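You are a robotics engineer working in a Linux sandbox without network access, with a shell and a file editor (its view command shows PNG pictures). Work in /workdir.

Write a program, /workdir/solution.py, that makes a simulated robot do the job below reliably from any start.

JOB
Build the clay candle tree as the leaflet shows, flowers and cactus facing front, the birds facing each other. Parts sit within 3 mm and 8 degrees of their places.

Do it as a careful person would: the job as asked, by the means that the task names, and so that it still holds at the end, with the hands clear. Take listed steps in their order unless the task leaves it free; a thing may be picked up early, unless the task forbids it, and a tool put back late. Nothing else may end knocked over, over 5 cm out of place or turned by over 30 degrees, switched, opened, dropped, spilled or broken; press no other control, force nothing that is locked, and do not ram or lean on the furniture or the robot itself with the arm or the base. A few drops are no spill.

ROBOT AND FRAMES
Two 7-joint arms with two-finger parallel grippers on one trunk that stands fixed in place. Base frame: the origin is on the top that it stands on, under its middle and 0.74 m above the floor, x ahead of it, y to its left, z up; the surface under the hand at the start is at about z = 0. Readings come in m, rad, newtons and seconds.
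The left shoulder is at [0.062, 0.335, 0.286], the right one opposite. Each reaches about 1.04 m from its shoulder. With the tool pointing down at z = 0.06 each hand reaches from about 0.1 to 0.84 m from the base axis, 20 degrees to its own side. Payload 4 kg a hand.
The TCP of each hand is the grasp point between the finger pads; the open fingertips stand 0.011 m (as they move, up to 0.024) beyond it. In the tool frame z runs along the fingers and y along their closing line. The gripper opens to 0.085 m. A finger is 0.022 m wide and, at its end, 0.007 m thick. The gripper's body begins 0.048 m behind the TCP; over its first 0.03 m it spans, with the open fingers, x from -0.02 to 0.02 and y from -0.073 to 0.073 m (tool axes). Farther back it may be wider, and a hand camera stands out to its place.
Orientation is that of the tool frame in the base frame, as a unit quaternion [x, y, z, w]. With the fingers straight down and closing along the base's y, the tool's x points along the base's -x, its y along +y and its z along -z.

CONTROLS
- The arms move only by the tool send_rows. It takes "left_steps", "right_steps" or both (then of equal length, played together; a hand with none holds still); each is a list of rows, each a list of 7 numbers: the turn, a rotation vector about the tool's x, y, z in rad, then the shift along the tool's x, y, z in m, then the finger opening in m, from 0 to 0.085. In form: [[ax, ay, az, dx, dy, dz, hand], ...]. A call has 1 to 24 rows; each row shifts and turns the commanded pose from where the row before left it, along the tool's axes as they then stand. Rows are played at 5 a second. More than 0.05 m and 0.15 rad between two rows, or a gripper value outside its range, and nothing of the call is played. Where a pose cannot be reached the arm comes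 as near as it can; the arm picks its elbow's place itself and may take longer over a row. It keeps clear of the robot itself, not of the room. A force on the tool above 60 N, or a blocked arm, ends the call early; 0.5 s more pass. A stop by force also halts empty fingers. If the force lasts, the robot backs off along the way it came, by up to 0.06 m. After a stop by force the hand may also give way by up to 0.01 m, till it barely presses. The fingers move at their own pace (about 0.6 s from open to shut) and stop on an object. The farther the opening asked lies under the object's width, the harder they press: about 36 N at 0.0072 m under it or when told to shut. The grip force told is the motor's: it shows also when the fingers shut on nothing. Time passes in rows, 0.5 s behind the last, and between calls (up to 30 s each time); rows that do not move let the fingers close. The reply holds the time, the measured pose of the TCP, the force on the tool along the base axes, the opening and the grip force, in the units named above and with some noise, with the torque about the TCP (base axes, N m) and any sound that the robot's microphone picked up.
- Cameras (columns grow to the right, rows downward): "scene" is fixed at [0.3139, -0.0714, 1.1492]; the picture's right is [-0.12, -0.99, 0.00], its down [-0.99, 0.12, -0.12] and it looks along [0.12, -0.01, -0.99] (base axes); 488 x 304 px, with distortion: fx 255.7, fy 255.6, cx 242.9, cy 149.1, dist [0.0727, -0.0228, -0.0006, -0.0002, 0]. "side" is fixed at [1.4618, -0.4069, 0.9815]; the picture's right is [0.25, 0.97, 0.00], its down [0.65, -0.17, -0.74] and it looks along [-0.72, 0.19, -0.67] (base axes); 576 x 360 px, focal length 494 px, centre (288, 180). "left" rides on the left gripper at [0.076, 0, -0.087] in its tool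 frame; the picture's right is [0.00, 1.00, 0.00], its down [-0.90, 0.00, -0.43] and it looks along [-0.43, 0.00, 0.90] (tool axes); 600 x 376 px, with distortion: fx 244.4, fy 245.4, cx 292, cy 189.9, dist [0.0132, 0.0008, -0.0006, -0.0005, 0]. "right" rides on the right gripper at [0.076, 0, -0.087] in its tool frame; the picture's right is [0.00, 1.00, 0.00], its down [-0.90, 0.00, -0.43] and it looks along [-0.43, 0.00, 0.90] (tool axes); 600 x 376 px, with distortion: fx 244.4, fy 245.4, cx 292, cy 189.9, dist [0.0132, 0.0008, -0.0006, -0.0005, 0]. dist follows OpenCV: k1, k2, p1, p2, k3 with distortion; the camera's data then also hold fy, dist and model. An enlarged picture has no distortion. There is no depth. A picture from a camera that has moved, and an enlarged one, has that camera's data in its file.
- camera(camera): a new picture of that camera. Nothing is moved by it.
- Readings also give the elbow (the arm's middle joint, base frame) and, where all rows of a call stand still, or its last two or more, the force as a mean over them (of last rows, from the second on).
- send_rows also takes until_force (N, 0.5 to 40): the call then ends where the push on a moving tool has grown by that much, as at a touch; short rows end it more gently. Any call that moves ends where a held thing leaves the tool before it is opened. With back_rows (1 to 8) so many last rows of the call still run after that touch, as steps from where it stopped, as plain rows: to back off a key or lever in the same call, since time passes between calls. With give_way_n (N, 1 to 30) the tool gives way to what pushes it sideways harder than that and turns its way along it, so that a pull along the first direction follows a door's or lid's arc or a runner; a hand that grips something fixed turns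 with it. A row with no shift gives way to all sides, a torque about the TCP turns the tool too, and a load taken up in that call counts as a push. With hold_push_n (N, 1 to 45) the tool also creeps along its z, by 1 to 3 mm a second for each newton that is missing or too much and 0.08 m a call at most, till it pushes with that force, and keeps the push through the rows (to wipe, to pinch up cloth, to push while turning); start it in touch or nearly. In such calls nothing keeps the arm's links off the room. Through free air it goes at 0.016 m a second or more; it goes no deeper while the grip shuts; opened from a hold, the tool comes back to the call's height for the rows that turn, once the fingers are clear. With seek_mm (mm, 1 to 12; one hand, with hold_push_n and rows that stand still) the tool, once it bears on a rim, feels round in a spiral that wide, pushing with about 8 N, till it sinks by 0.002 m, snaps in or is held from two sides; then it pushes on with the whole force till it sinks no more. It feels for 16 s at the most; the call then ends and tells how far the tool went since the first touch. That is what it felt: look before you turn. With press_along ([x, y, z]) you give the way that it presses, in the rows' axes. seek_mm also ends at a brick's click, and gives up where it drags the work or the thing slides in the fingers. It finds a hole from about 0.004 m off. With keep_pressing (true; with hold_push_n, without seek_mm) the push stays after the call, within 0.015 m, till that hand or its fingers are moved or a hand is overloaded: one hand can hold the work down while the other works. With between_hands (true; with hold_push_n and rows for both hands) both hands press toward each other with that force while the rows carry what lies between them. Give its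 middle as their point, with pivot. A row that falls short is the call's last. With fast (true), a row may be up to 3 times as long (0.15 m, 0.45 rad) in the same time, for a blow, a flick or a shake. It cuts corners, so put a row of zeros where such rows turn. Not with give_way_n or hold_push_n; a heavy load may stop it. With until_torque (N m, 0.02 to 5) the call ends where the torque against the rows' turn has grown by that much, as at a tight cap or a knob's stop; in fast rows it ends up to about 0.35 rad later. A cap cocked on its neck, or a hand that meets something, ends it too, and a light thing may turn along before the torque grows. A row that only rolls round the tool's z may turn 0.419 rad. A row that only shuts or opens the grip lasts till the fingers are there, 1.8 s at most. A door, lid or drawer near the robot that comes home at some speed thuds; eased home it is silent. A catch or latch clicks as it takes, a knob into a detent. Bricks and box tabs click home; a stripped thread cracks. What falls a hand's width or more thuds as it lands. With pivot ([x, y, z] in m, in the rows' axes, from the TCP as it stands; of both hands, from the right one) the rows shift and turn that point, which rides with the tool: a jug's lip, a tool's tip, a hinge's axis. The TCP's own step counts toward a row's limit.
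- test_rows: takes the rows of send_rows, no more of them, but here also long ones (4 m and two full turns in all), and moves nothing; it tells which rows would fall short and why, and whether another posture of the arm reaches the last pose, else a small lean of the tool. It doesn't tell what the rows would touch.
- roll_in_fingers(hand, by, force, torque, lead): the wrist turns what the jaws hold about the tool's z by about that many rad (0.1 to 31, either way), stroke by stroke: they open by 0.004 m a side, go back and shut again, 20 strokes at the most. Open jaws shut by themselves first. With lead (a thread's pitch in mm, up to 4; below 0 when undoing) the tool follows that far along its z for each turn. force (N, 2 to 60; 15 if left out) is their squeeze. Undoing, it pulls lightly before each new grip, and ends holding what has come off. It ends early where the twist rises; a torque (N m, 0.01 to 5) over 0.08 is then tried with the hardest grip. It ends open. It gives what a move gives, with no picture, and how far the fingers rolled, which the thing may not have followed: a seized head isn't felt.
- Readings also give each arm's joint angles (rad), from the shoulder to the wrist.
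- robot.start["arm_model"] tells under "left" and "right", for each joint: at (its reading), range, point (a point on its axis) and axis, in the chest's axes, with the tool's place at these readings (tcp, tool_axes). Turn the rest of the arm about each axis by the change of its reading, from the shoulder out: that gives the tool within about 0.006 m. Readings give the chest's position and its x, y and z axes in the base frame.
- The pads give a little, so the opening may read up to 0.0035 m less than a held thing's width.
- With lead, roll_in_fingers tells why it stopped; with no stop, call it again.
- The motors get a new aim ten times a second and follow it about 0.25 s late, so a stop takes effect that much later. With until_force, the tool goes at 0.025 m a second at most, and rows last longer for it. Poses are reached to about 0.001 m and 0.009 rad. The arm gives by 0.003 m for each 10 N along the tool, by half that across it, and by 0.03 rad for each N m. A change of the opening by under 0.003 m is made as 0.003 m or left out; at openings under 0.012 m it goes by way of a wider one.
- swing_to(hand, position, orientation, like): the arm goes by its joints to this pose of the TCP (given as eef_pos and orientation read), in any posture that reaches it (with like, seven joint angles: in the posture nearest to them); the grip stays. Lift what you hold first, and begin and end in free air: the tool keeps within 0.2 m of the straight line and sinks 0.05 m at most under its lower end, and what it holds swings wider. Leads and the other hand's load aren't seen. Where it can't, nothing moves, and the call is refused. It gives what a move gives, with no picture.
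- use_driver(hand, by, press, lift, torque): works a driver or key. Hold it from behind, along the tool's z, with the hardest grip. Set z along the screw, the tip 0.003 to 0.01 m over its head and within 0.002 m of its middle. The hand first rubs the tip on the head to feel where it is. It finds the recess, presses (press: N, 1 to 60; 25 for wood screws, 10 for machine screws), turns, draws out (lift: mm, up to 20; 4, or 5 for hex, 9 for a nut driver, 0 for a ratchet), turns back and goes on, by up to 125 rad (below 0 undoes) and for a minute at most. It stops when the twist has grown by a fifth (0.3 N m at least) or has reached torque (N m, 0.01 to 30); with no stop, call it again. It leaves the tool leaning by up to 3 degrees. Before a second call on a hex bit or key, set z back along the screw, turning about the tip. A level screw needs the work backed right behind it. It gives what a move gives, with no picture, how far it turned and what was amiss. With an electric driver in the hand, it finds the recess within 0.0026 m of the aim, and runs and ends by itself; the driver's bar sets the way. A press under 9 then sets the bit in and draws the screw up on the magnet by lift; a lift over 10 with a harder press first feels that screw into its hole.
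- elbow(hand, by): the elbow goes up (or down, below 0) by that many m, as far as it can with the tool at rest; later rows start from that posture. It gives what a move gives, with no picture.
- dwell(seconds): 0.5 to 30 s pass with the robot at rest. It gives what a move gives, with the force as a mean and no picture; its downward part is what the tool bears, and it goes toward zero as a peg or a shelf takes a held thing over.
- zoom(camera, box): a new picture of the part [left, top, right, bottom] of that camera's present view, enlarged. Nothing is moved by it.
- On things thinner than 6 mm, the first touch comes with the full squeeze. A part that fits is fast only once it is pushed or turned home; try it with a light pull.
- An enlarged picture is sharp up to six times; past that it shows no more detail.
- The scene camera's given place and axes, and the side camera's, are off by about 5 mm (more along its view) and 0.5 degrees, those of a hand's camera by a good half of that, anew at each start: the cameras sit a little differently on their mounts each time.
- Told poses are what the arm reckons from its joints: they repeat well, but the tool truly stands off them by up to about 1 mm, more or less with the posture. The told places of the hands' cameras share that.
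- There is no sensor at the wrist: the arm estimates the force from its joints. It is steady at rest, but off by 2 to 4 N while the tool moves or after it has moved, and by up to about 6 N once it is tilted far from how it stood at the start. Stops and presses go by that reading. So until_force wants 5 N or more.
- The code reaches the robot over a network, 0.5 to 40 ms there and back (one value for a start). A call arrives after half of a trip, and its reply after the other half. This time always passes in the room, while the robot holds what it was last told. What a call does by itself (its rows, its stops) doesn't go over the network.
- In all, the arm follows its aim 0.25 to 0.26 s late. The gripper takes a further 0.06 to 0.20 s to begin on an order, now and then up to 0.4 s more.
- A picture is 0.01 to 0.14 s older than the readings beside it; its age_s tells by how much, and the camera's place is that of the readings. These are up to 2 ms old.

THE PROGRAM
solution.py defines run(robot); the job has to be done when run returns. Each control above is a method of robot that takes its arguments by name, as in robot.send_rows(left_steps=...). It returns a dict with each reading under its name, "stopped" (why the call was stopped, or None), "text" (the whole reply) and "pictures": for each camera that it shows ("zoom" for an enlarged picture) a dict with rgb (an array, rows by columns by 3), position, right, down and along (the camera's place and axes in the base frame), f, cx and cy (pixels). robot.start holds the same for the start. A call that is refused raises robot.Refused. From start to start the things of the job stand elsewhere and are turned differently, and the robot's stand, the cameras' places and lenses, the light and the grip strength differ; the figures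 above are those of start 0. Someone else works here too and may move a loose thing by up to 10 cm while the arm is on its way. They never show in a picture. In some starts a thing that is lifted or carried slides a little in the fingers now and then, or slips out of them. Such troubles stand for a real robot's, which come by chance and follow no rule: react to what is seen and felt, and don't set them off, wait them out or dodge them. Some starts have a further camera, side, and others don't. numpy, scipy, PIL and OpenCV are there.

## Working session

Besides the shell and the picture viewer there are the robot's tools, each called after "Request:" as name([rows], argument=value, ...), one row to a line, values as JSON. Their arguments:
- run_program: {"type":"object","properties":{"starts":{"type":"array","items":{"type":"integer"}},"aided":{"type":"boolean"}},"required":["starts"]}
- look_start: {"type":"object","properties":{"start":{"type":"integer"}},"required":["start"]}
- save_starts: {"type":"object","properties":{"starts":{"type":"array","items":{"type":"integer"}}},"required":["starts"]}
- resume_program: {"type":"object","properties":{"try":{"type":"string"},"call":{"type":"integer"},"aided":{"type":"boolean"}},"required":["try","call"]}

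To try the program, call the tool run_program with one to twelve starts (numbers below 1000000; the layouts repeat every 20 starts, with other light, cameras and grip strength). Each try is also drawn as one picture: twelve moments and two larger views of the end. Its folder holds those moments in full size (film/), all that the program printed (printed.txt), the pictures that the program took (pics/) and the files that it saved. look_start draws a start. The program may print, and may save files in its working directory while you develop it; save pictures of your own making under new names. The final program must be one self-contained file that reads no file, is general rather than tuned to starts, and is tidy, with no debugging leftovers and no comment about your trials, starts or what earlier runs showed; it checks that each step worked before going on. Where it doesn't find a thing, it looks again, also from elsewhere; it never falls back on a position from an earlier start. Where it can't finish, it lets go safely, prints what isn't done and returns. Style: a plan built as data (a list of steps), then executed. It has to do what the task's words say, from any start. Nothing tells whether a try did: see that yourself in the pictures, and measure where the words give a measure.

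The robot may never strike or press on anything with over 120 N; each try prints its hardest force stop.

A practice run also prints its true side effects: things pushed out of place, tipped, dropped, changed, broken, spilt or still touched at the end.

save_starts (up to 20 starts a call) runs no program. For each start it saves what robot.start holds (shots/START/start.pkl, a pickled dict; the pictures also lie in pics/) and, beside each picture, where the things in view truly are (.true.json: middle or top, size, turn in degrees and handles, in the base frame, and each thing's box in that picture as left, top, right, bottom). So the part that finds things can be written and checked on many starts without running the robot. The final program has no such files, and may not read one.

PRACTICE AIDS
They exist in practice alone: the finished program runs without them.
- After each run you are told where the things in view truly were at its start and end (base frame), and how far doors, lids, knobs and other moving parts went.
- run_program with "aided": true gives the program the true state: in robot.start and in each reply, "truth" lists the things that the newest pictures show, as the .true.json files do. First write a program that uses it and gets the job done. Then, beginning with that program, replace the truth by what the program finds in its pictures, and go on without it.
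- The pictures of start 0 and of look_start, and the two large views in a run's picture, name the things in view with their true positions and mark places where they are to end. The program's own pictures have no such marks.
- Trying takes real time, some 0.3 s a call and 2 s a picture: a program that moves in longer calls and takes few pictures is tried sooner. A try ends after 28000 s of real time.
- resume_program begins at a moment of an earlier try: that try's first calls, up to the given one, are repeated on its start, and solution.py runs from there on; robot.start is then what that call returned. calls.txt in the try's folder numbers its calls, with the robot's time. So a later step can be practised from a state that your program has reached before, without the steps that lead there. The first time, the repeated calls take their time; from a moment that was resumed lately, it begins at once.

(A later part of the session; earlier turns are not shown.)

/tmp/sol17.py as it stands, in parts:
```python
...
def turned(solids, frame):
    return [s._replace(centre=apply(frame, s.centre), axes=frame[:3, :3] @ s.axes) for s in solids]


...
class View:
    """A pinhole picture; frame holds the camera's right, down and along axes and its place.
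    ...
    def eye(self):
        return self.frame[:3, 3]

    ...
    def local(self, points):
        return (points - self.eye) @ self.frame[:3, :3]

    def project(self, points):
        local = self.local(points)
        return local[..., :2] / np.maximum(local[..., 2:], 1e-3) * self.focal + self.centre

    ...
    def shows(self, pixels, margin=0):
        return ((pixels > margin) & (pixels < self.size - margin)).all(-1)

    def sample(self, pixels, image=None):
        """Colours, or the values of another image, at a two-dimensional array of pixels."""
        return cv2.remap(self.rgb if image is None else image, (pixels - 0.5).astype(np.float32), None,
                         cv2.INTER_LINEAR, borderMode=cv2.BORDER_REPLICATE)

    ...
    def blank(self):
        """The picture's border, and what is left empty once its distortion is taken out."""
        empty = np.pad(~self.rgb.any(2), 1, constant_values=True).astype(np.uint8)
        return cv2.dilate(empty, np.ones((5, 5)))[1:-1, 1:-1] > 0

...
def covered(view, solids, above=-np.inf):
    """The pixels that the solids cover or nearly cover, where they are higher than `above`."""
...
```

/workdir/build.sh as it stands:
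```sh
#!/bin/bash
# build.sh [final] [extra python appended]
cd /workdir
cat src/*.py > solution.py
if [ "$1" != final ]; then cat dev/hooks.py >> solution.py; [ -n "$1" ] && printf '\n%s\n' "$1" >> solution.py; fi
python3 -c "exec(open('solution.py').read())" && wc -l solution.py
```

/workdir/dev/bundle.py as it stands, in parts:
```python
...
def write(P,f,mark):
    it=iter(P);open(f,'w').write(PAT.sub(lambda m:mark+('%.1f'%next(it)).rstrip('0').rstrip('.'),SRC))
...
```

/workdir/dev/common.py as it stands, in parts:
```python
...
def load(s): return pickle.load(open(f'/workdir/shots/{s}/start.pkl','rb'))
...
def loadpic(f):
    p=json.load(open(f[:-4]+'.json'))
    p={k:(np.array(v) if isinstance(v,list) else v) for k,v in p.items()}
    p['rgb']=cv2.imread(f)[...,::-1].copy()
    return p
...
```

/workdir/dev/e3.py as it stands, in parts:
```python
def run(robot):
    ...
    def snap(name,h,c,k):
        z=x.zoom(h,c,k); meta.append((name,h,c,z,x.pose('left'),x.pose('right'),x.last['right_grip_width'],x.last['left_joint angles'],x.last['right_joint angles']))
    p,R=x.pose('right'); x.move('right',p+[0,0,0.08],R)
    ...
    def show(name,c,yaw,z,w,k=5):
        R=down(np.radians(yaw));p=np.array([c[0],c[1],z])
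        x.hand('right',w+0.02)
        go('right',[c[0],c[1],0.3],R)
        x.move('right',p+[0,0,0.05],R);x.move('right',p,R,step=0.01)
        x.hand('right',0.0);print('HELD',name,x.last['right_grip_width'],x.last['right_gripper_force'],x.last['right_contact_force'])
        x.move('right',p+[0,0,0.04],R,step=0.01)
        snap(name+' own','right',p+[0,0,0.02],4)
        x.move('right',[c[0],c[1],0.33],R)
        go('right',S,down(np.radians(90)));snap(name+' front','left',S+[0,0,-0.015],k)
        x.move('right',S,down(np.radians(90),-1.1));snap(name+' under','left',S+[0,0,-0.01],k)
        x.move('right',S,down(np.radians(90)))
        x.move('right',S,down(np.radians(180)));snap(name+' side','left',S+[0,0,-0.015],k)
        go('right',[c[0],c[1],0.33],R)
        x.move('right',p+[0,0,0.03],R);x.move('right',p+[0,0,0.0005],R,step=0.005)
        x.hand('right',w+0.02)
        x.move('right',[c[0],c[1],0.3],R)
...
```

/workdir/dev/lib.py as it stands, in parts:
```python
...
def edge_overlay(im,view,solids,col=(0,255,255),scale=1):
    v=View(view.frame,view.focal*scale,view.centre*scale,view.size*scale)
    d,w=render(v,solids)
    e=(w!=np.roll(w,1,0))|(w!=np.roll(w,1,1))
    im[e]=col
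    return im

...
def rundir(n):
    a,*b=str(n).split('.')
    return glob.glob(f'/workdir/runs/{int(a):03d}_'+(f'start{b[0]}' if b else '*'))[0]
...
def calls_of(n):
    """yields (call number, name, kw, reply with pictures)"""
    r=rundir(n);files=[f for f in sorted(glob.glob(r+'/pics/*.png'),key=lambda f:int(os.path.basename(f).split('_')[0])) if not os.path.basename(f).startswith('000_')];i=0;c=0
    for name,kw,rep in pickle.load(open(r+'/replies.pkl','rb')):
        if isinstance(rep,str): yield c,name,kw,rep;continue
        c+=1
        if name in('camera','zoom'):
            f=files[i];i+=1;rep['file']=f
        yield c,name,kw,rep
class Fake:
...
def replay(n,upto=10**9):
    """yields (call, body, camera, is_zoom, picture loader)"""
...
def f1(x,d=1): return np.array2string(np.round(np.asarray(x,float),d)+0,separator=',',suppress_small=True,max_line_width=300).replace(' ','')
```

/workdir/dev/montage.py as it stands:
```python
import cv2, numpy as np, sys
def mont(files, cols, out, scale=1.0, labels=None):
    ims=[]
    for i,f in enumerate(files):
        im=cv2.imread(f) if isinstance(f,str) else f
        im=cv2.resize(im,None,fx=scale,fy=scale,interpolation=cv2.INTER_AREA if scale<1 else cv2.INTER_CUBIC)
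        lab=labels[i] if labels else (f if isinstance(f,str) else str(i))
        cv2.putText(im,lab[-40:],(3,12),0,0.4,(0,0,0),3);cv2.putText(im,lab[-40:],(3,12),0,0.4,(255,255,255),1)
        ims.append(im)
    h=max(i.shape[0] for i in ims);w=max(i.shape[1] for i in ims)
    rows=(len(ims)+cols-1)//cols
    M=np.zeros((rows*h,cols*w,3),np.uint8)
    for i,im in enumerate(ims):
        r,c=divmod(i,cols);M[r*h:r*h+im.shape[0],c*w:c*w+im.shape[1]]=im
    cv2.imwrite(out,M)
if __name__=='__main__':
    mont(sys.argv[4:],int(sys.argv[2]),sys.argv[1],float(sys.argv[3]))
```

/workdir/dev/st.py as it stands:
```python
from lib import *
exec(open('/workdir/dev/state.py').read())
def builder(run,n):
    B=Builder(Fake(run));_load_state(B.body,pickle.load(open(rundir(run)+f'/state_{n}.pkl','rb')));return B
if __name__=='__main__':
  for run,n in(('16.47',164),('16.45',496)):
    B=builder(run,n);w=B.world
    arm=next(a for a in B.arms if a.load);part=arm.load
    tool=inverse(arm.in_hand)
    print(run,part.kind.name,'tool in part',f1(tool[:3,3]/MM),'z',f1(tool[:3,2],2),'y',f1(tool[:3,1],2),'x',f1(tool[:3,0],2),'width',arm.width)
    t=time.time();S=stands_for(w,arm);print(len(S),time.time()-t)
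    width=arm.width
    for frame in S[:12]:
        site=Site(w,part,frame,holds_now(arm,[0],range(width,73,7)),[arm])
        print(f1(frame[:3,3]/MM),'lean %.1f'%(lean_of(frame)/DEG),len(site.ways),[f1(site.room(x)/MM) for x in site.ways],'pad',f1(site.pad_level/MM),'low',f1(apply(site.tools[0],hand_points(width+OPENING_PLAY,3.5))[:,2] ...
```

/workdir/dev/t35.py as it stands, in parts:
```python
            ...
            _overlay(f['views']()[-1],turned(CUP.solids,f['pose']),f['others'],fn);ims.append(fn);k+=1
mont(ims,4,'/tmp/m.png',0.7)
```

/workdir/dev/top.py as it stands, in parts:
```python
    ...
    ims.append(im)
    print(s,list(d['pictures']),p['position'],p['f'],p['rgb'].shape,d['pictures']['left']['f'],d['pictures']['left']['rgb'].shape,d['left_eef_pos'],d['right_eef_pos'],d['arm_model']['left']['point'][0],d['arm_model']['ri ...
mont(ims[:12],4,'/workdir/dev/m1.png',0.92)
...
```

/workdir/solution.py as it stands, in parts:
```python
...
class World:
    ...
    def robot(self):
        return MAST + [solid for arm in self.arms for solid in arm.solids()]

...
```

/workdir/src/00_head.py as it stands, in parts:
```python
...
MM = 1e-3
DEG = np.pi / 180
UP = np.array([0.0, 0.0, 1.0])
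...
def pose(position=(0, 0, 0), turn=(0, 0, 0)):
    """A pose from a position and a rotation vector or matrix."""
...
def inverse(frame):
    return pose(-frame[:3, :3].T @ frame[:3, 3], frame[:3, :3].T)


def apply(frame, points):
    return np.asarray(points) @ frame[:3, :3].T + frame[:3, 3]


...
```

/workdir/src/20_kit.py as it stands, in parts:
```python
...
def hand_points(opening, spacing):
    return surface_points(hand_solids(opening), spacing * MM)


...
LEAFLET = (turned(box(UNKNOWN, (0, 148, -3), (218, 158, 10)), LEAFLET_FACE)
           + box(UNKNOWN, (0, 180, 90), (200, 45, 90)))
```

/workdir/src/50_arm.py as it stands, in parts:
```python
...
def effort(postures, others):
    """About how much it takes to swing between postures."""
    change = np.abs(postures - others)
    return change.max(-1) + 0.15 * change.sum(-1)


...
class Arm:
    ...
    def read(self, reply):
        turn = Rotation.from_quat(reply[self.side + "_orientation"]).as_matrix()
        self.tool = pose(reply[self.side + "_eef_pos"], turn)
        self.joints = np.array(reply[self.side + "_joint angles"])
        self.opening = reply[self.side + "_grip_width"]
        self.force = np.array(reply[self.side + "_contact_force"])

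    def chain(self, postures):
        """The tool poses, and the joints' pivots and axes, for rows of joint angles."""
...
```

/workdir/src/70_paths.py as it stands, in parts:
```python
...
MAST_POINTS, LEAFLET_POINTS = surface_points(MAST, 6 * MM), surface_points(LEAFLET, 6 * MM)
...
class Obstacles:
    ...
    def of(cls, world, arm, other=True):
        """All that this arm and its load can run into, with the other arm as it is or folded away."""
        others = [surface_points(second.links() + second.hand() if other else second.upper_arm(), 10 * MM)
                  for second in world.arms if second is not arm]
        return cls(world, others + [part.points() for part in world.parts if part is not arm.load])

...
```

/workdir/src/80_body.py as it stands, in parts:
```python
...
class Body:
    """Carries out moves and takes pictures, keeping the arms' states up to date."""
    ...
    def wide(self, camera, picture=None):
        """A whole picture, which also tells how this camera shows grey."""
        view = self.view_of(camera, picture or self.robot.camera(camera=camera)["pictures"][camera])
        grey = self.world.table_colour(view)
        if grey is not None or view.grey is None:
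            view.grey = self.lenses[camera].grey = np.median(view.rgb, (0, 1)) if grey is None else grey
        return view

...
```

View /workdir/runs/020_start91/film.png

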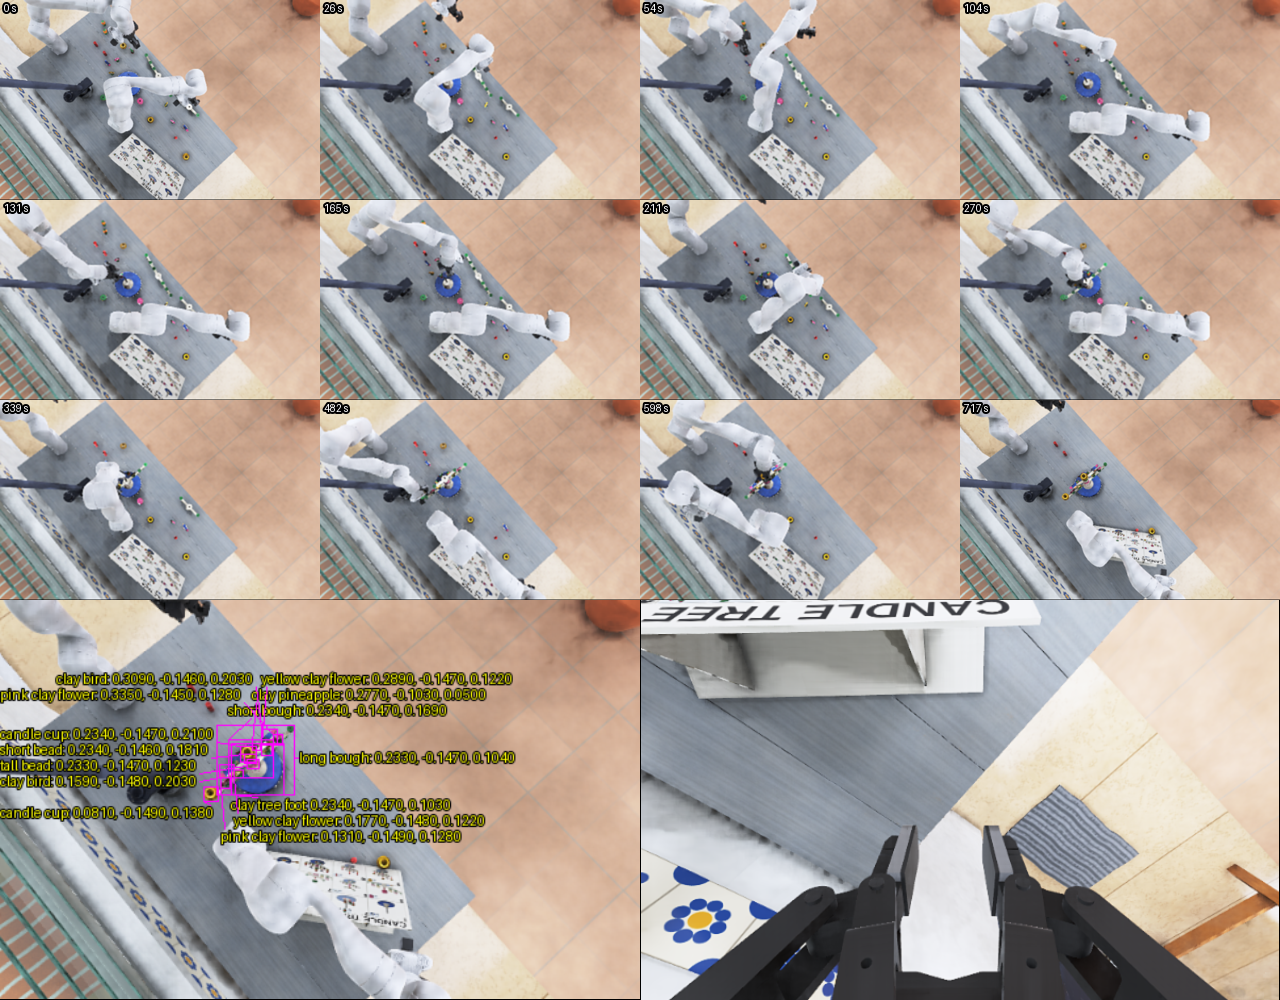

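```bash
cd /workdir; R=runs/020_start91; grep furniture $R/log.txt; grep "STOPPED" $R/log.txt | wc -l; grep -n "swing r" $R/log.txt | tail -8 | cut -c1-120; cat > dev/t36.py <<'E'
from st import *
B=builder('20.91',416);w=B.world
ims=[]
for c,name,kw,rep in calls_of('20.91'):
    if c>=414 and not isinstance(rep,str): print(c,name,kw.get('hand'),f1(rep.get('right_eef_pos',0),3),f1(rep.get('right_contact_force',0)),f1(rep.get('right_joint angles',0),2),f1(kw.get('like',0),2))
for cam in('scene','side','right'):
    f=rundir('20.91')+f'/pics/000_{cam}.png'
    if not os.path.exists(f): continue
    v=View.of(loadpic(f));im=cv2.resize(v.rgb[...,::-1].astype(np.uint8),None,fx=1.5,fy=1.5);v=View(v.frame,v.focal*1.5,v.centre*1.5,(v.size*1.5).astype(int))
    ims.append(edge_overlay(im,v,turned(LEAFLET,w.leaflet)))
ims+=[rundir('20.91')+'/film/'+x for x in('10_598s.png','11_717s.png')]
mont(ims,2,'/tmp/m.png')
E
cd dev; ../py t36.py
```

```text
   0    0.0   furniture [104.,-232.] 90 [64.,-604.] 98
   0    0.0   furniture [124.,-234.] 89 [62.,-597.] 99
   0    0.0   furniture [126.,-241.] 90 [71.,-593.] 102
   3   12.2   furniture [126.,-241.] 90 [71.,-593.] 102
   6   12.2   furniture [116.,-234.] 89 [66.,-593.] 100
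9
477: 393  654.2   swing r [0.71,0.3,0.11,1.04,-0.19,1.5,1.59] off 0.03 [452.,21.,468.]
478: 394  657.0   swing r [-0.12,0.23,0.06,1.22,-0.08,1.58,1.7] off 0.01 [501.,-379.,428.]
479: 394  657.0   swing r [-0.12,0.23,0.06,1.22,-0.08,1.58,1.7] off 0.01 [501.,-379.,428.]
480: 395  660.3   swing r [-1.06,0.34,0.03,1.21,-0.05,1.54,1.74] off 0.02 [292.,-740.,380.]
481: 396  663.3   swing r [-2.,0.45,0.,1.2,0.,1.5,1.77] off 0.04 [-144.,-779.,330.]
482: 396  663.3   swing r [-2.,0.45,0.,1.2,0.,1.5,1.77] off 0.04 [-144.,-779.,330.]
508: 415  689.1   swing r [-1.78,0.45,0.03,1.28,-0.01,1.42,1.83] off 0.02 [-50.,-808.,308.]
543: 425  716.5   swing r [-1.4,0.45,0.,1.2,0.,1.5,2.08] off 0.01 [145.,-816.,331.]
414 swing_to left [-0.144,-0.779,0.33] [1.6,0.3,-0.8] [-1.98,0.45,0.04,1.2,-0.01,1.5,1.78] [0.6,0.05,0.,1.4,0.,1.7,-1.4]
415 swing_to right [-0.05,-0.808,0.308] [-2.6,0.3,-1.6] [-1.77,0.45,0.05,1.28,-0.02,1.43,1.84] [-1.78,0.45,0.03,1.28,-0.01,1.42,1.83]
416 swing_to right [0.017,-0.824,0.289] [1.2,1.2,5.1] [-1.61,0.42,0.05,1.38,0.01,1.28,1.87] [-1.2,0.53,0.,1.88,0.,0.73,1.99]
417 swing_to right [0.05,-0.83,0.288] [-0.2,0.8,5.3] [-1.54,0.39,0.03,1.45,0.04,1.18,1.87] [-1.2,0.53,0.,1.88,0.,0.73,1.99]
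418 swing_to right [0.077,-0.834,0.282] [0.8,2.,-2.] [-1.47,0.36,0.06,1.51,0.03,1.1,1.91] [-1.2,0.53,0.,1.88,0.,0.73,1.99]
419 swing_to right [0.13,-0.822,0.248] [-1.1,0.6,-3.] [-1.4,0.4,0.02,1.55,0.03,1.06,1.95] [-1.2,0.53,0.,1.88,0.,0.73,1.99]
420 swing_to right [0.161,-0.813,0.232] [-3.,-0.6,7.6] [-1.37,0.41,-0.01,1.6,0.02,0.99,1.98] [-1.2,0.53,0.,1.88,0.,0.73,1.99]
421 swing_to right [0.2,-0.772,0.167] [-0.9,-1.4,1.6] [-1.28,0.48,0.,1.71,-0.02,0.91,2.02] [-1.2,0.53,0.,1.88,0.,0.73,1.99]
422 swing_to right [0.209,-0.766,0.166] [-0.4,0.7,-0.5] [-1.32,0.5,-0.04,1.68,-0.05,0.96,2.06] [-1.2,0.53,0.,1.88,0.,0.73,1.99]
423 swing_to right [0.209,-0.764,0.165] [0.,1.,-0.3] [-1.32,0.51,-0.06,1.68,-0.04,0.96,2.06] [-1.2,0.53,0.,1.88,0.,0.73,1.99]
424 swing_to right [0.21,-0.764,0.165] [-1.7,1.4,-1.4] [-1.33,0.51,-0.07,1.67,-0.05,0.97,2.08] [-1.2,0.53,0.,1.88,0.,0.73,1.99]
425 swing_to right [0.145,-0.816,0.331] [1.,-0.1,-2.6] [-1.4,0.45,0.,1.2,-0.01,1.5,2.09] [-1.4,0.45,0.,1.2,0.,1.5,2.08]
```

View /tmp/m.png

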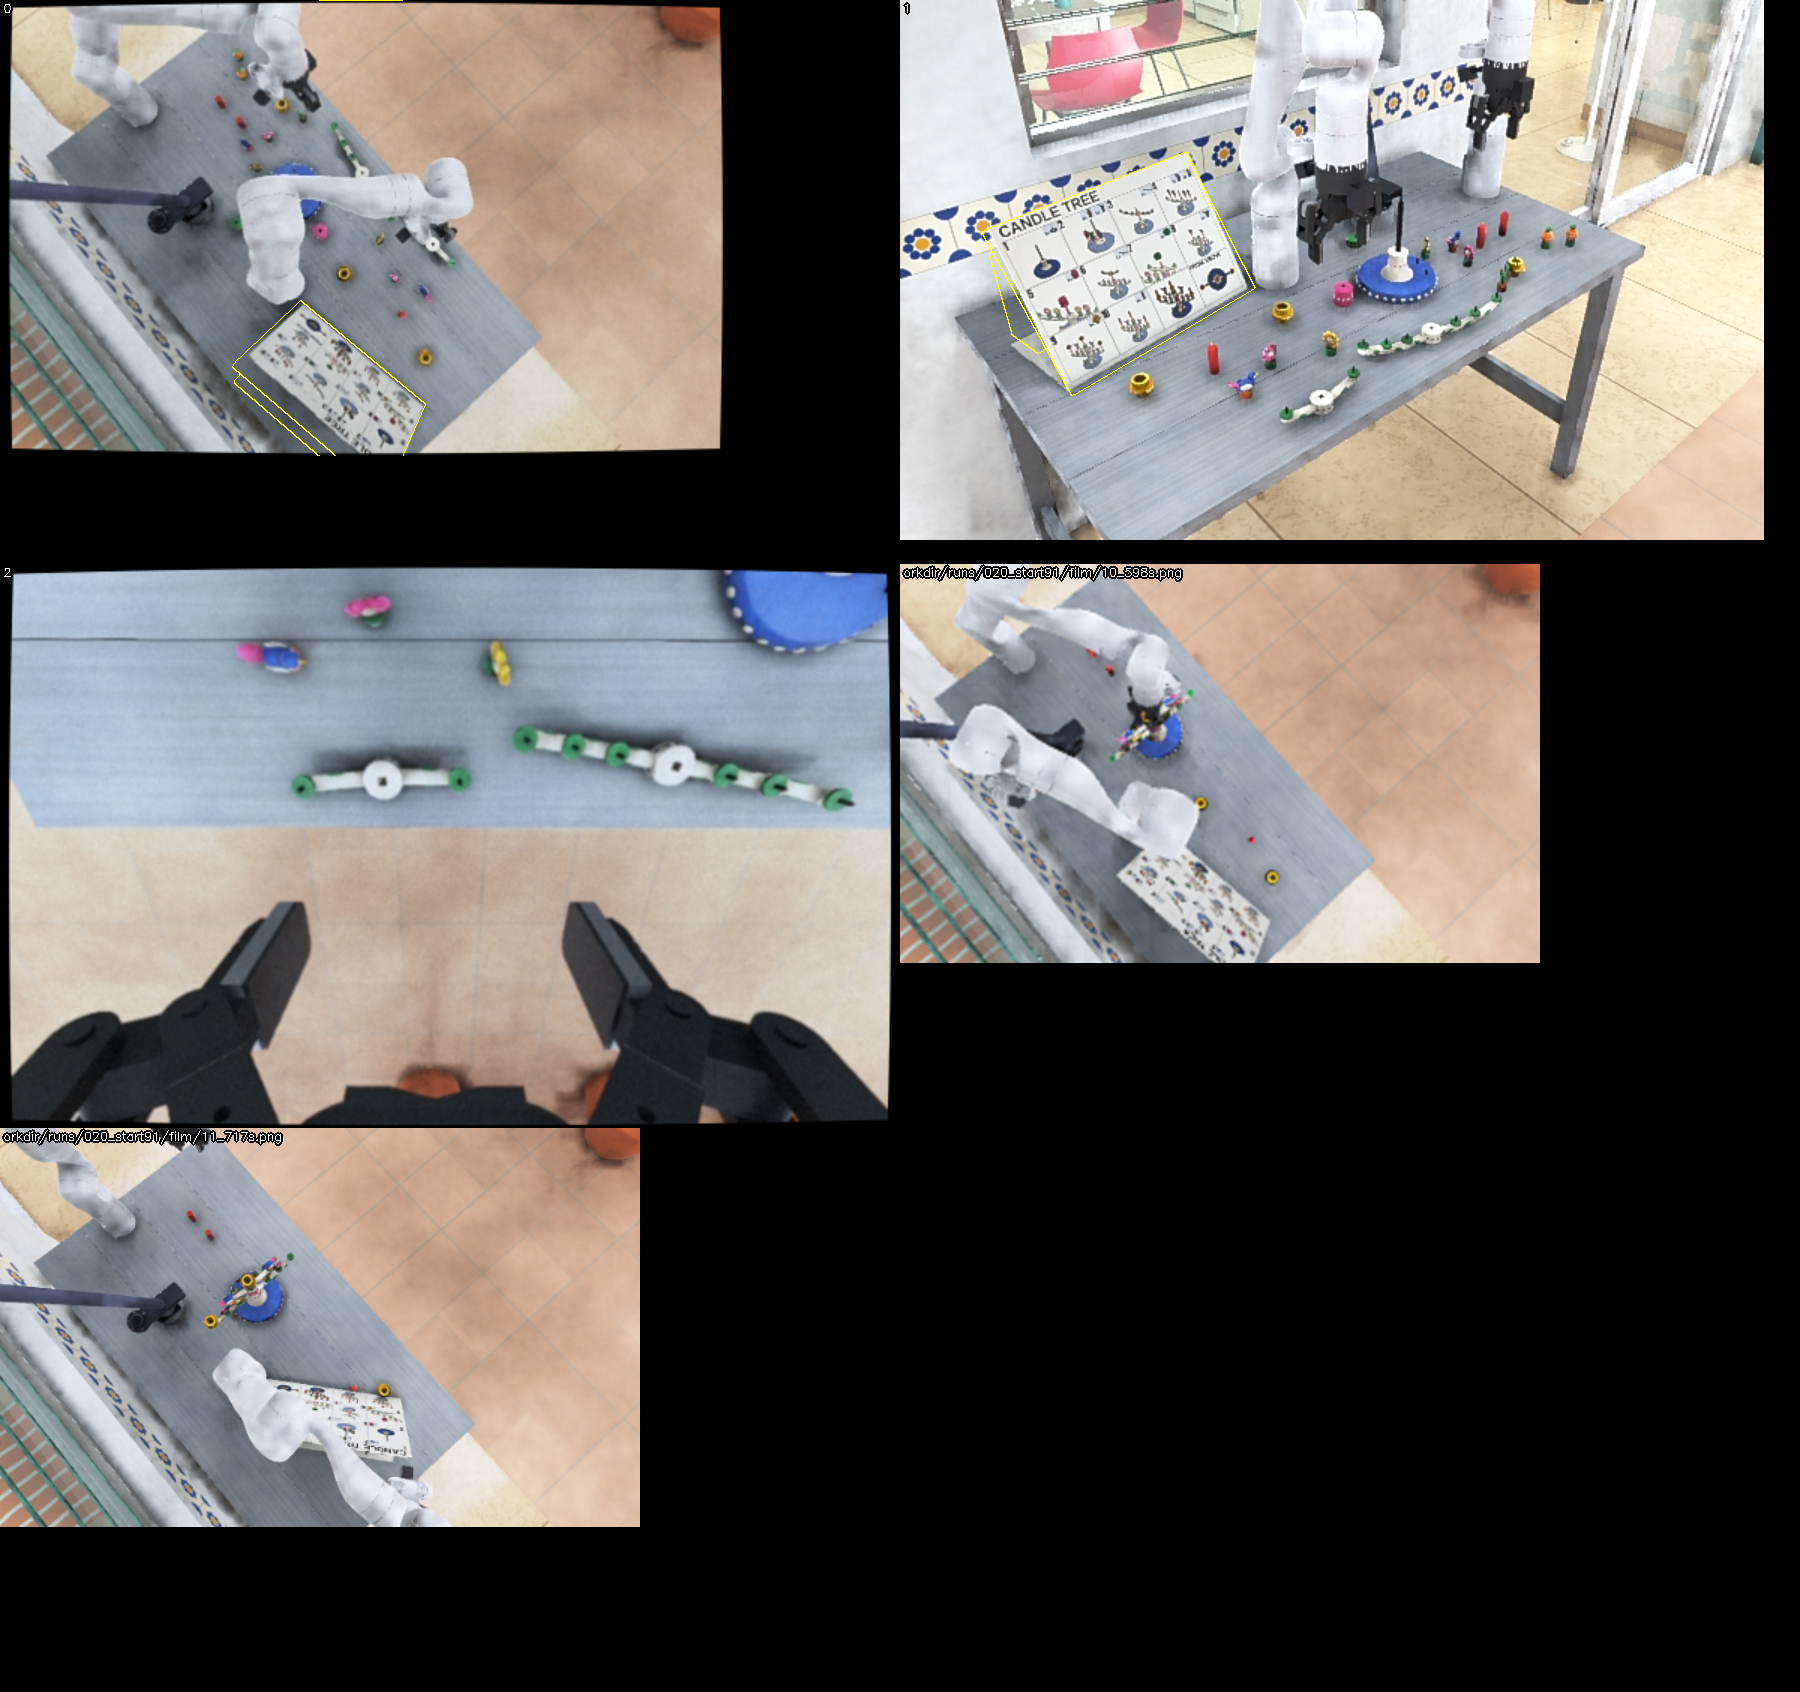

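```bash
cd /workdir; cat > dev/t37.py <<'E'
from st import *
B=builder('20.91',416);w=B.world
ims=[];t=0
for c,b,cam,z,pic in replay('20.91'):
    if c<330 : continue
    p=pic();v=View.of(p)
    pts=apply(w.leaflet,LEAFLET_POINTS)
    n=(v.shows(v.project(pts))&(v.local(pts)[:,2]>0.02)).mean()
    if n>0.03:
        im=edge_overlay(np.ascontiguousarray(v.rgb[...,::-1].astype(np.uint8)),v,turned(LEAFLET,w.leaflet));ims.append((im,f'{c} {cam}'))
print(len(ims));ims=ims[-6:]
mont([i for i,_ in ims],3,'/tmp/m.png',0.8,[l for _,l in ims])
E
cd dev; ../py t37.py; awk '$1>=380 && $1<=396' ../runs/020_start91/log.txt | grep -v -E "fit |judge" | cut -c1-130
```

```text
3
 380  598.5   grip l 0.041 -> 0.0408 drift [0.,0.,0.1][-0.4,-0.5,-0.1]
 381  599.6   straight l 56.8 err [0.3,0.4,0.9] [0.,0.2,0.] F [0.3,-0.1,-3.9] 
 382  599.6 PLACED top cup true [-1.7,-0.2,-0.1] tilt 0 base [-0.2,0.,1.1] yaw -0.2 tilt 0
 382  599.6 STEP left cup cpu 159
 382  599.6   grip l 0.041 -> 0.0408 drift [0.,0.,0.][0.,0.,0.]
 383  633.5   swing l [1.29,1.08,0.,0.77,-0.29,1.06,-2.22] off 0.01 [193.,-409.,107.]
 383  633.5   grip l 0.041 -> 0.0408 drift [0.,0.,0.][0.,0.,0.]
 385  633.5   grip l 0.041 -> 0.0408 drift [0.,0.,0.][0.,0.,0.]
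 386  634.9   straight l 3.8 err [0.2,0.,-0.4] [0.1,0.3,0.] F [0.3,-0.7,-2.7] 
 387  637.6   straight l 55.6 err [0.1,0.2,-0.3] [0.1,0.3,0.] F [1.2,-2.,-1.6] {'until_force': 8}
 388  638.7   grip l 0 -> 0.0272 drift [-0.,-0.1,-0.5][-0.2,-0.,0.1]
 390  640.1   straight l 55.8 err [0.2,0.2,-0.4] [-0.,0.,-0.1] F [1.9,-2.,-3.8] 
 391  649.5   swing r [1.68,-0.1,0.15,1.3,-0.04,1.73,1.55] off 0.02 [60.,-12.,514.]
 392  651.4   swing r [1.59,0.37,0.25,0.87,-0.33,1.42,1.51] off 0.09 [64.,270.,519.]
 393  654.2   swing r [0.71,0.3,0.11,1.04,-0.19,1.5,1.59] off 0.03 [452.,21.,468.]
 394  657.0   swing r [-0.12,0.23,0.06,1.22,-0.08,1.58,1.7] off 0.01 [501.,-379.,428.]
 394  657.0   swing r [-0.12,0.23,0.06,1.22,-0.08,1.58,1.7] off 0.01 [501.,-379.,428.]
 395  660.3   swing r [-1.06,0.34,0.03,1.21,-0.05,1.54,1.74] off 0.02 [292.,-740.,380.]
 396  663.3   swing r [-2.,0.45,0.,1.2,0.,1.5,1.77] off 0.04 [-144.,-779.,330.]
 396  663.3   swing r [-2.,0.45,0.,1.2,0.,1.5,1.77] off 0.04 [-144.,-779.,330.]
```

View /tmp/m.png

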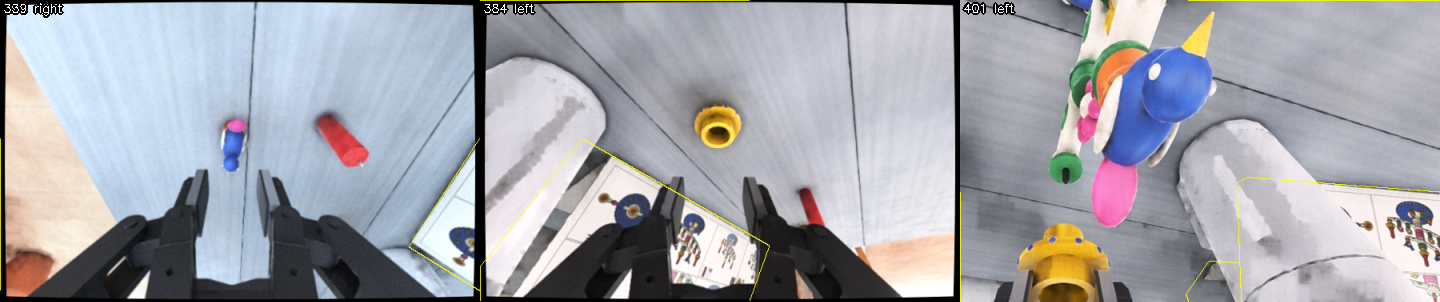

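```bash
cd /workdir; cat > dev/t38.py <<'E'
from lib import *
for r in sorted(glob.glob('/workdir/runs/01[4-9]_start*')+glob.glob('/workdir/runs/020_start*')):
    run=str(int(r.split('/')[-1][:3]))+'.'+r.split('start')[-1]
    if not os.path.exists(r+'/replies.pkl'): continue
    L=[l for l in open(r+'/log.txt') if 'furniture' in l][-1].split()
    xy=eval(L[-2]);lf=pose((xy[0]*MM,xy[1]*MM,0),UP*float(L[-1])*DEG)
    b=Body(Fake(run));best=(0,);c=0;stops=0
    for name,kw,rep in pickle.load(open(r+'/replies.pkl','rb')):
        if isinstance(rep,str): continue
        c+=1
        if 'left_eef_pos' not in rep: continue
        for a in b.arms:
            q0=a.joints;a.read(rep)
            if effort(q0,a.joints)<0.02: continue
            T=a.chain(np.linspace(q0,a.joints,12))[0];H=hand_points(35,8)
            P=apply(inverse(lf),H@T[:,:3,:3].transpose(0,2,1)+T[:,None,:3,3]).reshape(-1,3)
            d=np.min([0.21-abs(P[:,0]),P[:,1],0.18-P[:,1],0.245-P[:,2]],0)
            if d.max()>best[0]: best=(d.max(),c,f1(P[d.argmax()]/MM,0),(rep['stopped'] or '')[:30])
    if best[0]>0: print(run,'%.0f'%(best[0]/MM),*best[1:])
E
cd dev; ../py t38.py
```

```text
14.20 32 415 [-97.,32.,207.] 
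14.38 17 426 [-94.,17.,220.] 
14.39 46 103 [164.,63.,190.] 
16.43 22 218 [27.,26.,223.] 
16.44 13 489 [-187.,13.,192.] 
16.47 22 128 [68.,24.,223.] 
16.52 62 539 [8.,62.,181.] 
16.57 25 470 [52.,25.,218.] 
17.61 25 233 [185.,40.,219.] 
17.63 26 186 [-63.,26.,215.] 
17.64 18 515 [-185.,23.,227.] 
17.66 9 1 [-47.,35.,236.] 
17.67 11 1 [-118.,28.,234.] 
17.68 6 449 [51.,10.,239.] 
18.1 1 530 [-178.,1.,162.] 
18.3 34 117 [38.,34.,202.] 
18.6 5 55 [-118.,8.,240.] 
18.7 10 565 [-117.,11.,235.] 
19.21 26 68 [-25.,26.,216.] 
19.22 56 266 [-43.,56.,184.] 
19.23 54 387 [40.,55.,191.] 
19.24 46 198 [-164.,47.,199.] 
19.26 58 432 [103.,58.,187.] 
19.27 74 96 [-117.,74.,171.] 
20.80 45 436 [-105.,45.,123.] 
20.85 6 191 [-129.,34.,239.] 
20.89 45 293 [101.,45.,198.] 
20.91 1 419 [-209.,4.,243.] stopped (right hand): the forc
20.92 72 288 [120.,72.,173.] 
20.96 11 368 [177.,11.,158.] 
20.98 31 435 [-145.,31.,211.] 
20.99 54 485 [16.,54.,161.] 
```

```bash
cd /workdir; cat > dev/t39.py <<'E'
from st import *
B=builder('20.91',416);w=B.world;a=B.arms[1]
R={c:(kw,rep) for c,name,kw,rep in calls_of('20.91') if c>=413}
q0=np.array(R[415][1]['right_joint angles']);q1=np.array(R[416][0]['like']);print(f1(R[416][0]['position'],3),R[415][1]['t'],R[416][1]['t'])
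print(R[416][1]['text'][:900])
tree=cKDTree(apply(w.leaflet,LEAFLET_POINTS))
for s in np.linspace(0,.5,11):
    T=a.chain((q0+(q1-q0)*s)[None])[0][0];H=apply(T,hand_points(33,3.5));d=tree.query(H)[0]
    print('%.2f'%s,f1(T[:3,3]/MM,0),'gap %.0f'%(d.min()/MM),f1(hand_points(33,3.5)[d.argmin()]/MM,0),f1(apply(inverse(w.leaflet),H[d.argmin()])/MM,0))
print(f1(apply(w.leaflet,LEAFLET_POINTS)[:,2].max()/MM))
E
cd dev; ../py t39.py
```

```text
[0.213,-0.723,0.105] 689.1 690.6
t: 690.6
left_eef_pos: [0.3316, 0.1429, 0.4339]
left_orientation: [0.922, 0.387, -0.002, -0.005]
left_contact_force: [1.0, 0.3, -2.6]
left_ft_torque: [-0.08, 0.23, 0.06]
left_grip_width: 0.0412
left_gripper_force: 0.1
left_joint angles: [0.67, 0.049, 0.073, 1.403, -0.002, 1.702, -1.393]
left_elbow: [0.08, 0.321, 0.7061]
right_eef_pos: [0.0174, -0.8237, 0.2892]
right_orientation: [0.994, 0.108, -0.021, 0.026]
right_contact_force: [1.2, 1.2, 5.1]
right_ft_torque: [0.02, 0.07, 0.02]
right_grip_width: 0.0304
right_gripper_force: 0.1
right_joint angles: [-1.606, 0.419, 0.054, 1.384, 0.009, 1.281, 1.868]
right_elbow: [0.0489, -0.501, 0.6699]
chest position: [-0.0, 0.0001, 0.2857]
chest axes: [[1.0, 0.0002, 0.0], [-0.0002, 1.0, -0.0002], [0.0, 0.0002, 1.0]]
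stops so far: 1, the hardest at 71 N
stopped (right hand): the force on the tool passed its limit at 71 N (the readings are from after the 
0.00 [-50.,-807.,307.] gap 32 [-11.,24.,23.] [-212.,166.,283.]
0.05 [-36.,-810.,296.] gap 26 [-11.,16.,23.] [-211.,151.,272.]
0.10 [-22.,-812.,284.] gap 30 [-11.,20.,23.] [-220.,137.,261.]
0.15 [-8.,-814.,273.] gap 36 [-11.,16.,23.] [-220.,122.,249.]
0.20 [7.,-814.,262.] gap 42 [-11.,16.,23.] [-224.,107.,238.]
0.25 [21.,-814.,251.] gap 48 [-11.,-20.,21.] [-190.,94.,230.]
0.30 [36.,-813.,240.] gap 53 [-11.,-20.,21.] [-192.,80.,219.]
0.35 [50.,-811.,229.] gap 58 [-11.,-20.,21.] [-193.,66.,208.]
0.40 [64.,-809.,218.] gap 63 [-11.,-20.,21.] [-193.,53.,197.]
0.45 [79.,-805.,208.] gap 68 [-11.,-20.,21.] [-193.,39.,187.]
0.50 [93.,-801.,197.] gap 73 [-9.,-24.,23.] [-188.,24.,174.]
251.4
```

```bash
cd /workdir; cat > dev/t40.py <<'E'
from lib import *
R={c:(name,kw) for c,name,kw,rep in calls_of('20.91') if c>=413}
calls=[R[c] for c in(413,414,415,416)]
open('/workdir/solution.py','w').write(f'''
def run(robot):
    robot.camera(camera="scene")
    for name, kw in {calls!r}:
        r = getattr(robot, name)(**kw)
        print(name, r["t"], r["right_eef_pos"], r["stopped"])
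        robot.camera(camera="scene")
        robot.camera(camera="right")
''')
E
cd dev; ../py t40.py; sed -n 410,418p ../runs/020_start91/calls.txt | cut -c1-100
```

```text
410 679.3 s send_rows
411 680.4 s send_rows
412 680.4 s zoom
413 684.6 s swing_to
414 687.0 s swing_to
415 689.1 s swing_to
416 690.6 s swing_to
417 693.5 s swing_to
418 696.6 s swing_to
```

Request:
resume_program(try="020_start91", call=412, aided=true)

```text
start 91: the program ran to its end; ended at 687 s after 13 calls; force stops 1, the hardest at 88 N; side effects: none; picture: runs/021_start91/film.png
truly, at the start (base frame, m): clay tree foot middle [0.234, -0.147, 0.103], turned -180.0 degrees; long bough middle [0.416, -0.233, 0.028], turned 80.0 degrees; tall bead middle [0.22, -0.283, 0.021], turned 173.0 degrees; short bough middle [0.431, -0.512, 0.025], turned 93.0 degrees; short bead middle [0.06, -0.111, 0.011], turned -174.0 degrees; clay cactus middle [0.394, 0.001, 0.029], turned 109.0 degrees; clay pineapple middle [0.346, 0.216, 0.027], turned 62.0 degrees; clay pineapple middle [0.375, 0.268, 0.027], turned 120.0 degrees; yellow clay flower middle [0.33, -0.407, 0.025], turned 21.0 degrees; yellow clay flower middle [0.201, -0.025, 0.025], turned 142.0 degrees; pink clay flower middle [0.29, -0.513, 0.025], turned 99.0 degrees; pink clay flower middle [0.284, 0.021, 0.025], turned -14.0 degrees; clay bird middle [0.325, -0.592, 0.023], turned 82.0 degrees; clay bird middle [0.222, 0.041, 0.023], turned 96.0 degrees; candle cup middle [0.193, -0.414, 0.018], turned 162.0 degrees; candle cup middle [0.374, 0.067, 0.018], turned 29.0 degrees
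truly, at the end (base frame, m): clay tree foot middle [0.234, -0.147, 0.103], turned -180.0 degrees; long bough middle [0.233, -0.147, 0.104], turned -179.0 degrees; tall bead middle [0.233, -0.147, 0.123], turned -180.0 degrees; short bough middle [0.234, -0.147, 0.169], turned -179.0 degrees; short bead middle [0.234, -0.146, 0.181], turned -178.0 degrees; clay cactus middle [0.233, -0.085, 0.052], turned 1.0 degrees; clay pineapple middle [0.277, -0.103, 0.05], turned 78.0 degrees; clay pineapple middle [0.191, -0.104, 0.05], turned 124.0 degrees; yellow clay flower middle [0.289, -0.147, 0.122], turned -1.0 degrees; yellow clay flower middle [0.177, -0.148, 0.122], turned 179.0 degrees; pink clay flower middle [0.335, -0.145, 0.128], turned -180.0 degrees; pink clay flower middle [0.131, -0.149, 0.128], turned 0.0 degrees; clay bird middle [0.159, -0.148, 0.203], turned 1.0 degrees; clay bird middle [0.309, -0.146, 0.203], turned -179.0 degrees; candle cup middle [0.081, -0.149, 0.138], turned 118.0 degrees; candle cup middle [0.234, -0.147, 0.21], turned 29.0 degrees
swing_to 681.4 [-0.1444, -0.7794, 0.3306] None
swing_to 683.9 [-0.1443, -0.7794, 0.3305] None
swing_to 685.2 [-0.0508, -0.8085, 0.3079] None
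swing_to 686.8 [0.0159, -0.8242, 0.2873] stopped (right hand): the force on the tool passed its limit at 88 N (the readings are from after the stop); the commanded pose is now the measured one
```

```bash
cd /workdir; ./build.sh; ls runs/021_start91/pics | grep png | tr '\n' ' '; cat > dev/t41.py <<'E'
from st import *
B=builder('20.91',416);w=B.world
ims=[];F=sorted(glob.glob(rundir('21.91')+'/pics/*.png'))
F=[f for f in F if not os.path.basename(f).startswith('000_')]
F=[F[i] for i in(0,5,7,4,6,8)]
for f in F:
    v=View.of(loadpic(f));im=np.ascontiguousarray(v.rgb[...,::-1].astype(np.uint8))
    if 'scene' in f:
        im=cv2.resize(im,None,fx=2.5,fy=2.5,interpolation=cv2.INTER_CUBIC);v=View(v.frame,v.focal*2.5,v.centre*2.5,(v.size*2.5).astype(int))
        ims.append(edge_overlay(im,v,turned(LEAFLET,w.leaflet))[384:,250:850])
    else: ims.append(edge_overlay(im,v,turned(LEAFLET,w.leaflet)))
mont(ims,3,'/tmp/m.png',0.9,[os.path.basename(f) for f in F])
E
cd dev; ../py t41.py
```

```text
2564 solution.py
458_zoom.png 459_scene.png 461_scene.png 462_right.png 464_scene.png 465_right.png 467_scene.png 468_right.png 470_scene.png 471_right.png 
```

View /tmp/m.png

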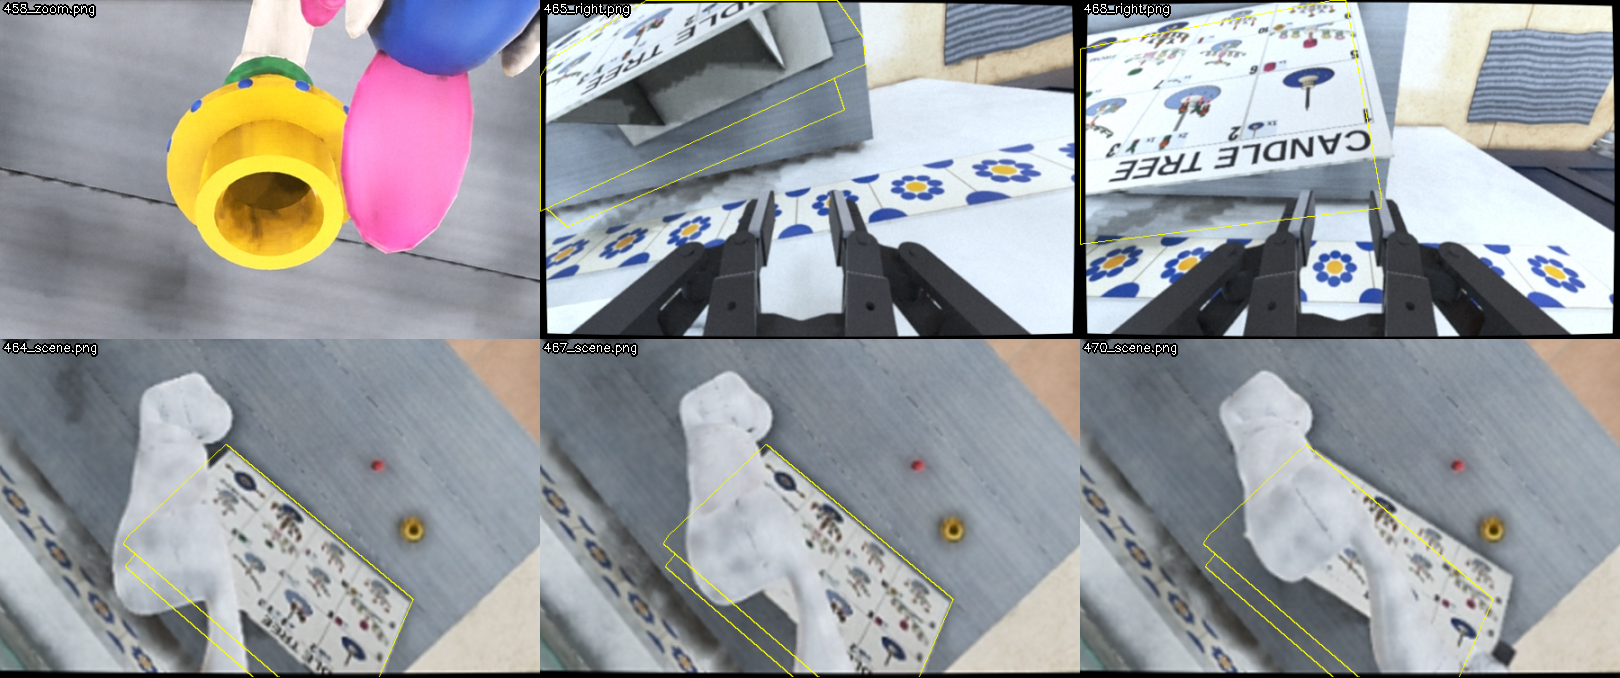

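```bash
cd /workdir; ls shots | tr '\n' ' '; cat > dev/t42.py <<'E'
from st import *
from scipy.optimize import minimize
def fit(views,lf):
    W=[]
    for v in views:
        rel=v.rgb/v.grey;val=rel.mean(2);tint=np.ptp(rel,axis=2)/(val+.05)
        told=~covered(v,v.robot)&~v.blank()
        g=cv2.GaussianBlur(np.log(val+.1).astype(np.float32),(0,0),1.0)
        W.append((v,g,told.astype(np.float32)))
    def edges(p):
        x,y,yaw,sl,w,l=p
        F=lf@pose((x*MM,y*MM,0),UP*yaw*DEG)@pose(turn=(sl*DEG,0,0));s=np.linspace(0.02,.98,40)
        o=np.zeros(40)
        def rect(e):
            return apply(F,np.r_[np.c_[(s-.5)*w,o-e,o],np.c_[(s-.5)*w,o+l+e,o],np.c_[o-w/2-e,s*l,o],np.c_[o+w/2+e,s*l,o]]*MM)
        return rect(-4),rect(4)
    def cost(p):
        a,b=edges(p);t=0
        for v,g,told in W:
            pa,pb=v.project(a)[None],v.project(b)[None]
            ok=v.shows(pa,3)*v.sample(pa,told)*v.sample(pb,told)*(v.local(a)[:,2]>.02)
            t-=(np.clip(v.sample(pa,g)-v.sample(pb,g),0,.3)*ok).sum()
        return t
    rng=np.random.default_rng(0);m=np.array([0,0,0,58,420,297.]);C=np.diag(np.array([12,10,2.5,6,.01,.01])**2)
    for it in range(14):
        P=rng.multivariate_normal(m,C,400);c=np.array([cost(p) for p in P]);b=P[np.argsort(c)[:30]];m=b.mean(0);C=np.cov(b.T)*1.4+1e-6*np.eye(6)
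    return m,cost(m),edges
if __name__=='__main__':
  ims=[]
  for r in sorted(glob.glob('/workdir/runs/020_start*')+glob.glob('/workdir/runs/016_start*')):
    run=str(int(r.split('/')[-1][:3]))+'.'+r.split('start')[-1]
    L=[l for l in open(r+'/log.txt') if 'furniture' in l][-1].split()
    xy=eval(L[-2]);lf=pose((xy[0]*MM,xy[1]*MM,0),UP*float(L[-1])*DEG)
    V=[]
    for c,b,cam,z,pic in replay(run,45):
        if not V: V=[b.wide(k,p) for k,p in b.robot.start['pictures'].items()]
        if not z:
            v=View.of(pic(),b.lenses[cam].grey,b.world.robot())
            if v.shows(v.project(apply(lf,LEAFLET_POINTS))).mean()>.3: V.append(v)
    m,c,e=fit(V,lf);print(run,int(run.split('.')[1])%20,len(V),f1(m[:4]),'%.0f'%c,flush=True)
E
cd dev; timeout 570 ../py t42.py
```

```text
0 1 10 11 12 13 14 15 16 17 18 19 2 3 4 5 6 7 8 9 16.43 3 10 [6.3,-0.3,-0.1,61.3] -145
16.44 4 11 [10.3,1.9,-0.8,62.9] -158
16.45 5 10 [4.4,2.9,-0.1,62.8] -103
16.47 7 10 [4.6,-3.,1.1,59.8] -116
16.51 11 9 [4.,-16.8,2.9,60.7] -71
16.52 12 9 [-7.8,-6.3,0.,61.5] -92
16.54 14 10 [11.9,-2.9,-0.3,59.7] -133
16.55 15 8 [-7.3,-7.2,-1.8,59.4] -82
16.56 16 9 [-5.5,4.9,0.1,60.] -155
16.57 17 10 [8.2,-1.6,0.8,59.] -127
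16.58 18 8 [3.2,6.1,4.2,60.2] -56
16.59 19 11 [-2.7,8.8,1.1,61.] -109
20.80 0 10 [-2.,18.6,2.6,61.4] -135
20.81 1 9 [17.6,-3.6,0.2,59.2] -119
20.84 4 12 [-9.6,13.9,-3.7,60.4] -170
20.85 5 10 [12.,1.6,1.1,61.] -118
20.87 7 9 [13.7,-1.8,-0.4,64.4] -147
20.89 9 8 [0.3,13.4,0.2,61.5] -113
20.91 11 9 [-10.9,-5.7,-1.4,58.9] -84
20.92 12 9 [-7.2,2.9,-2.1,60.7] -87
20.94 14 10 [1.6,1.4,-2.4,59.1] -128
20.96 16 9 [18.3,1.4,1.8,61.3] -123
20.98 18 9 [12.3,31.7,1.6,67.7] -117
20.99 19 8 [2.9,-1.2,-0.1,61.] -97
```

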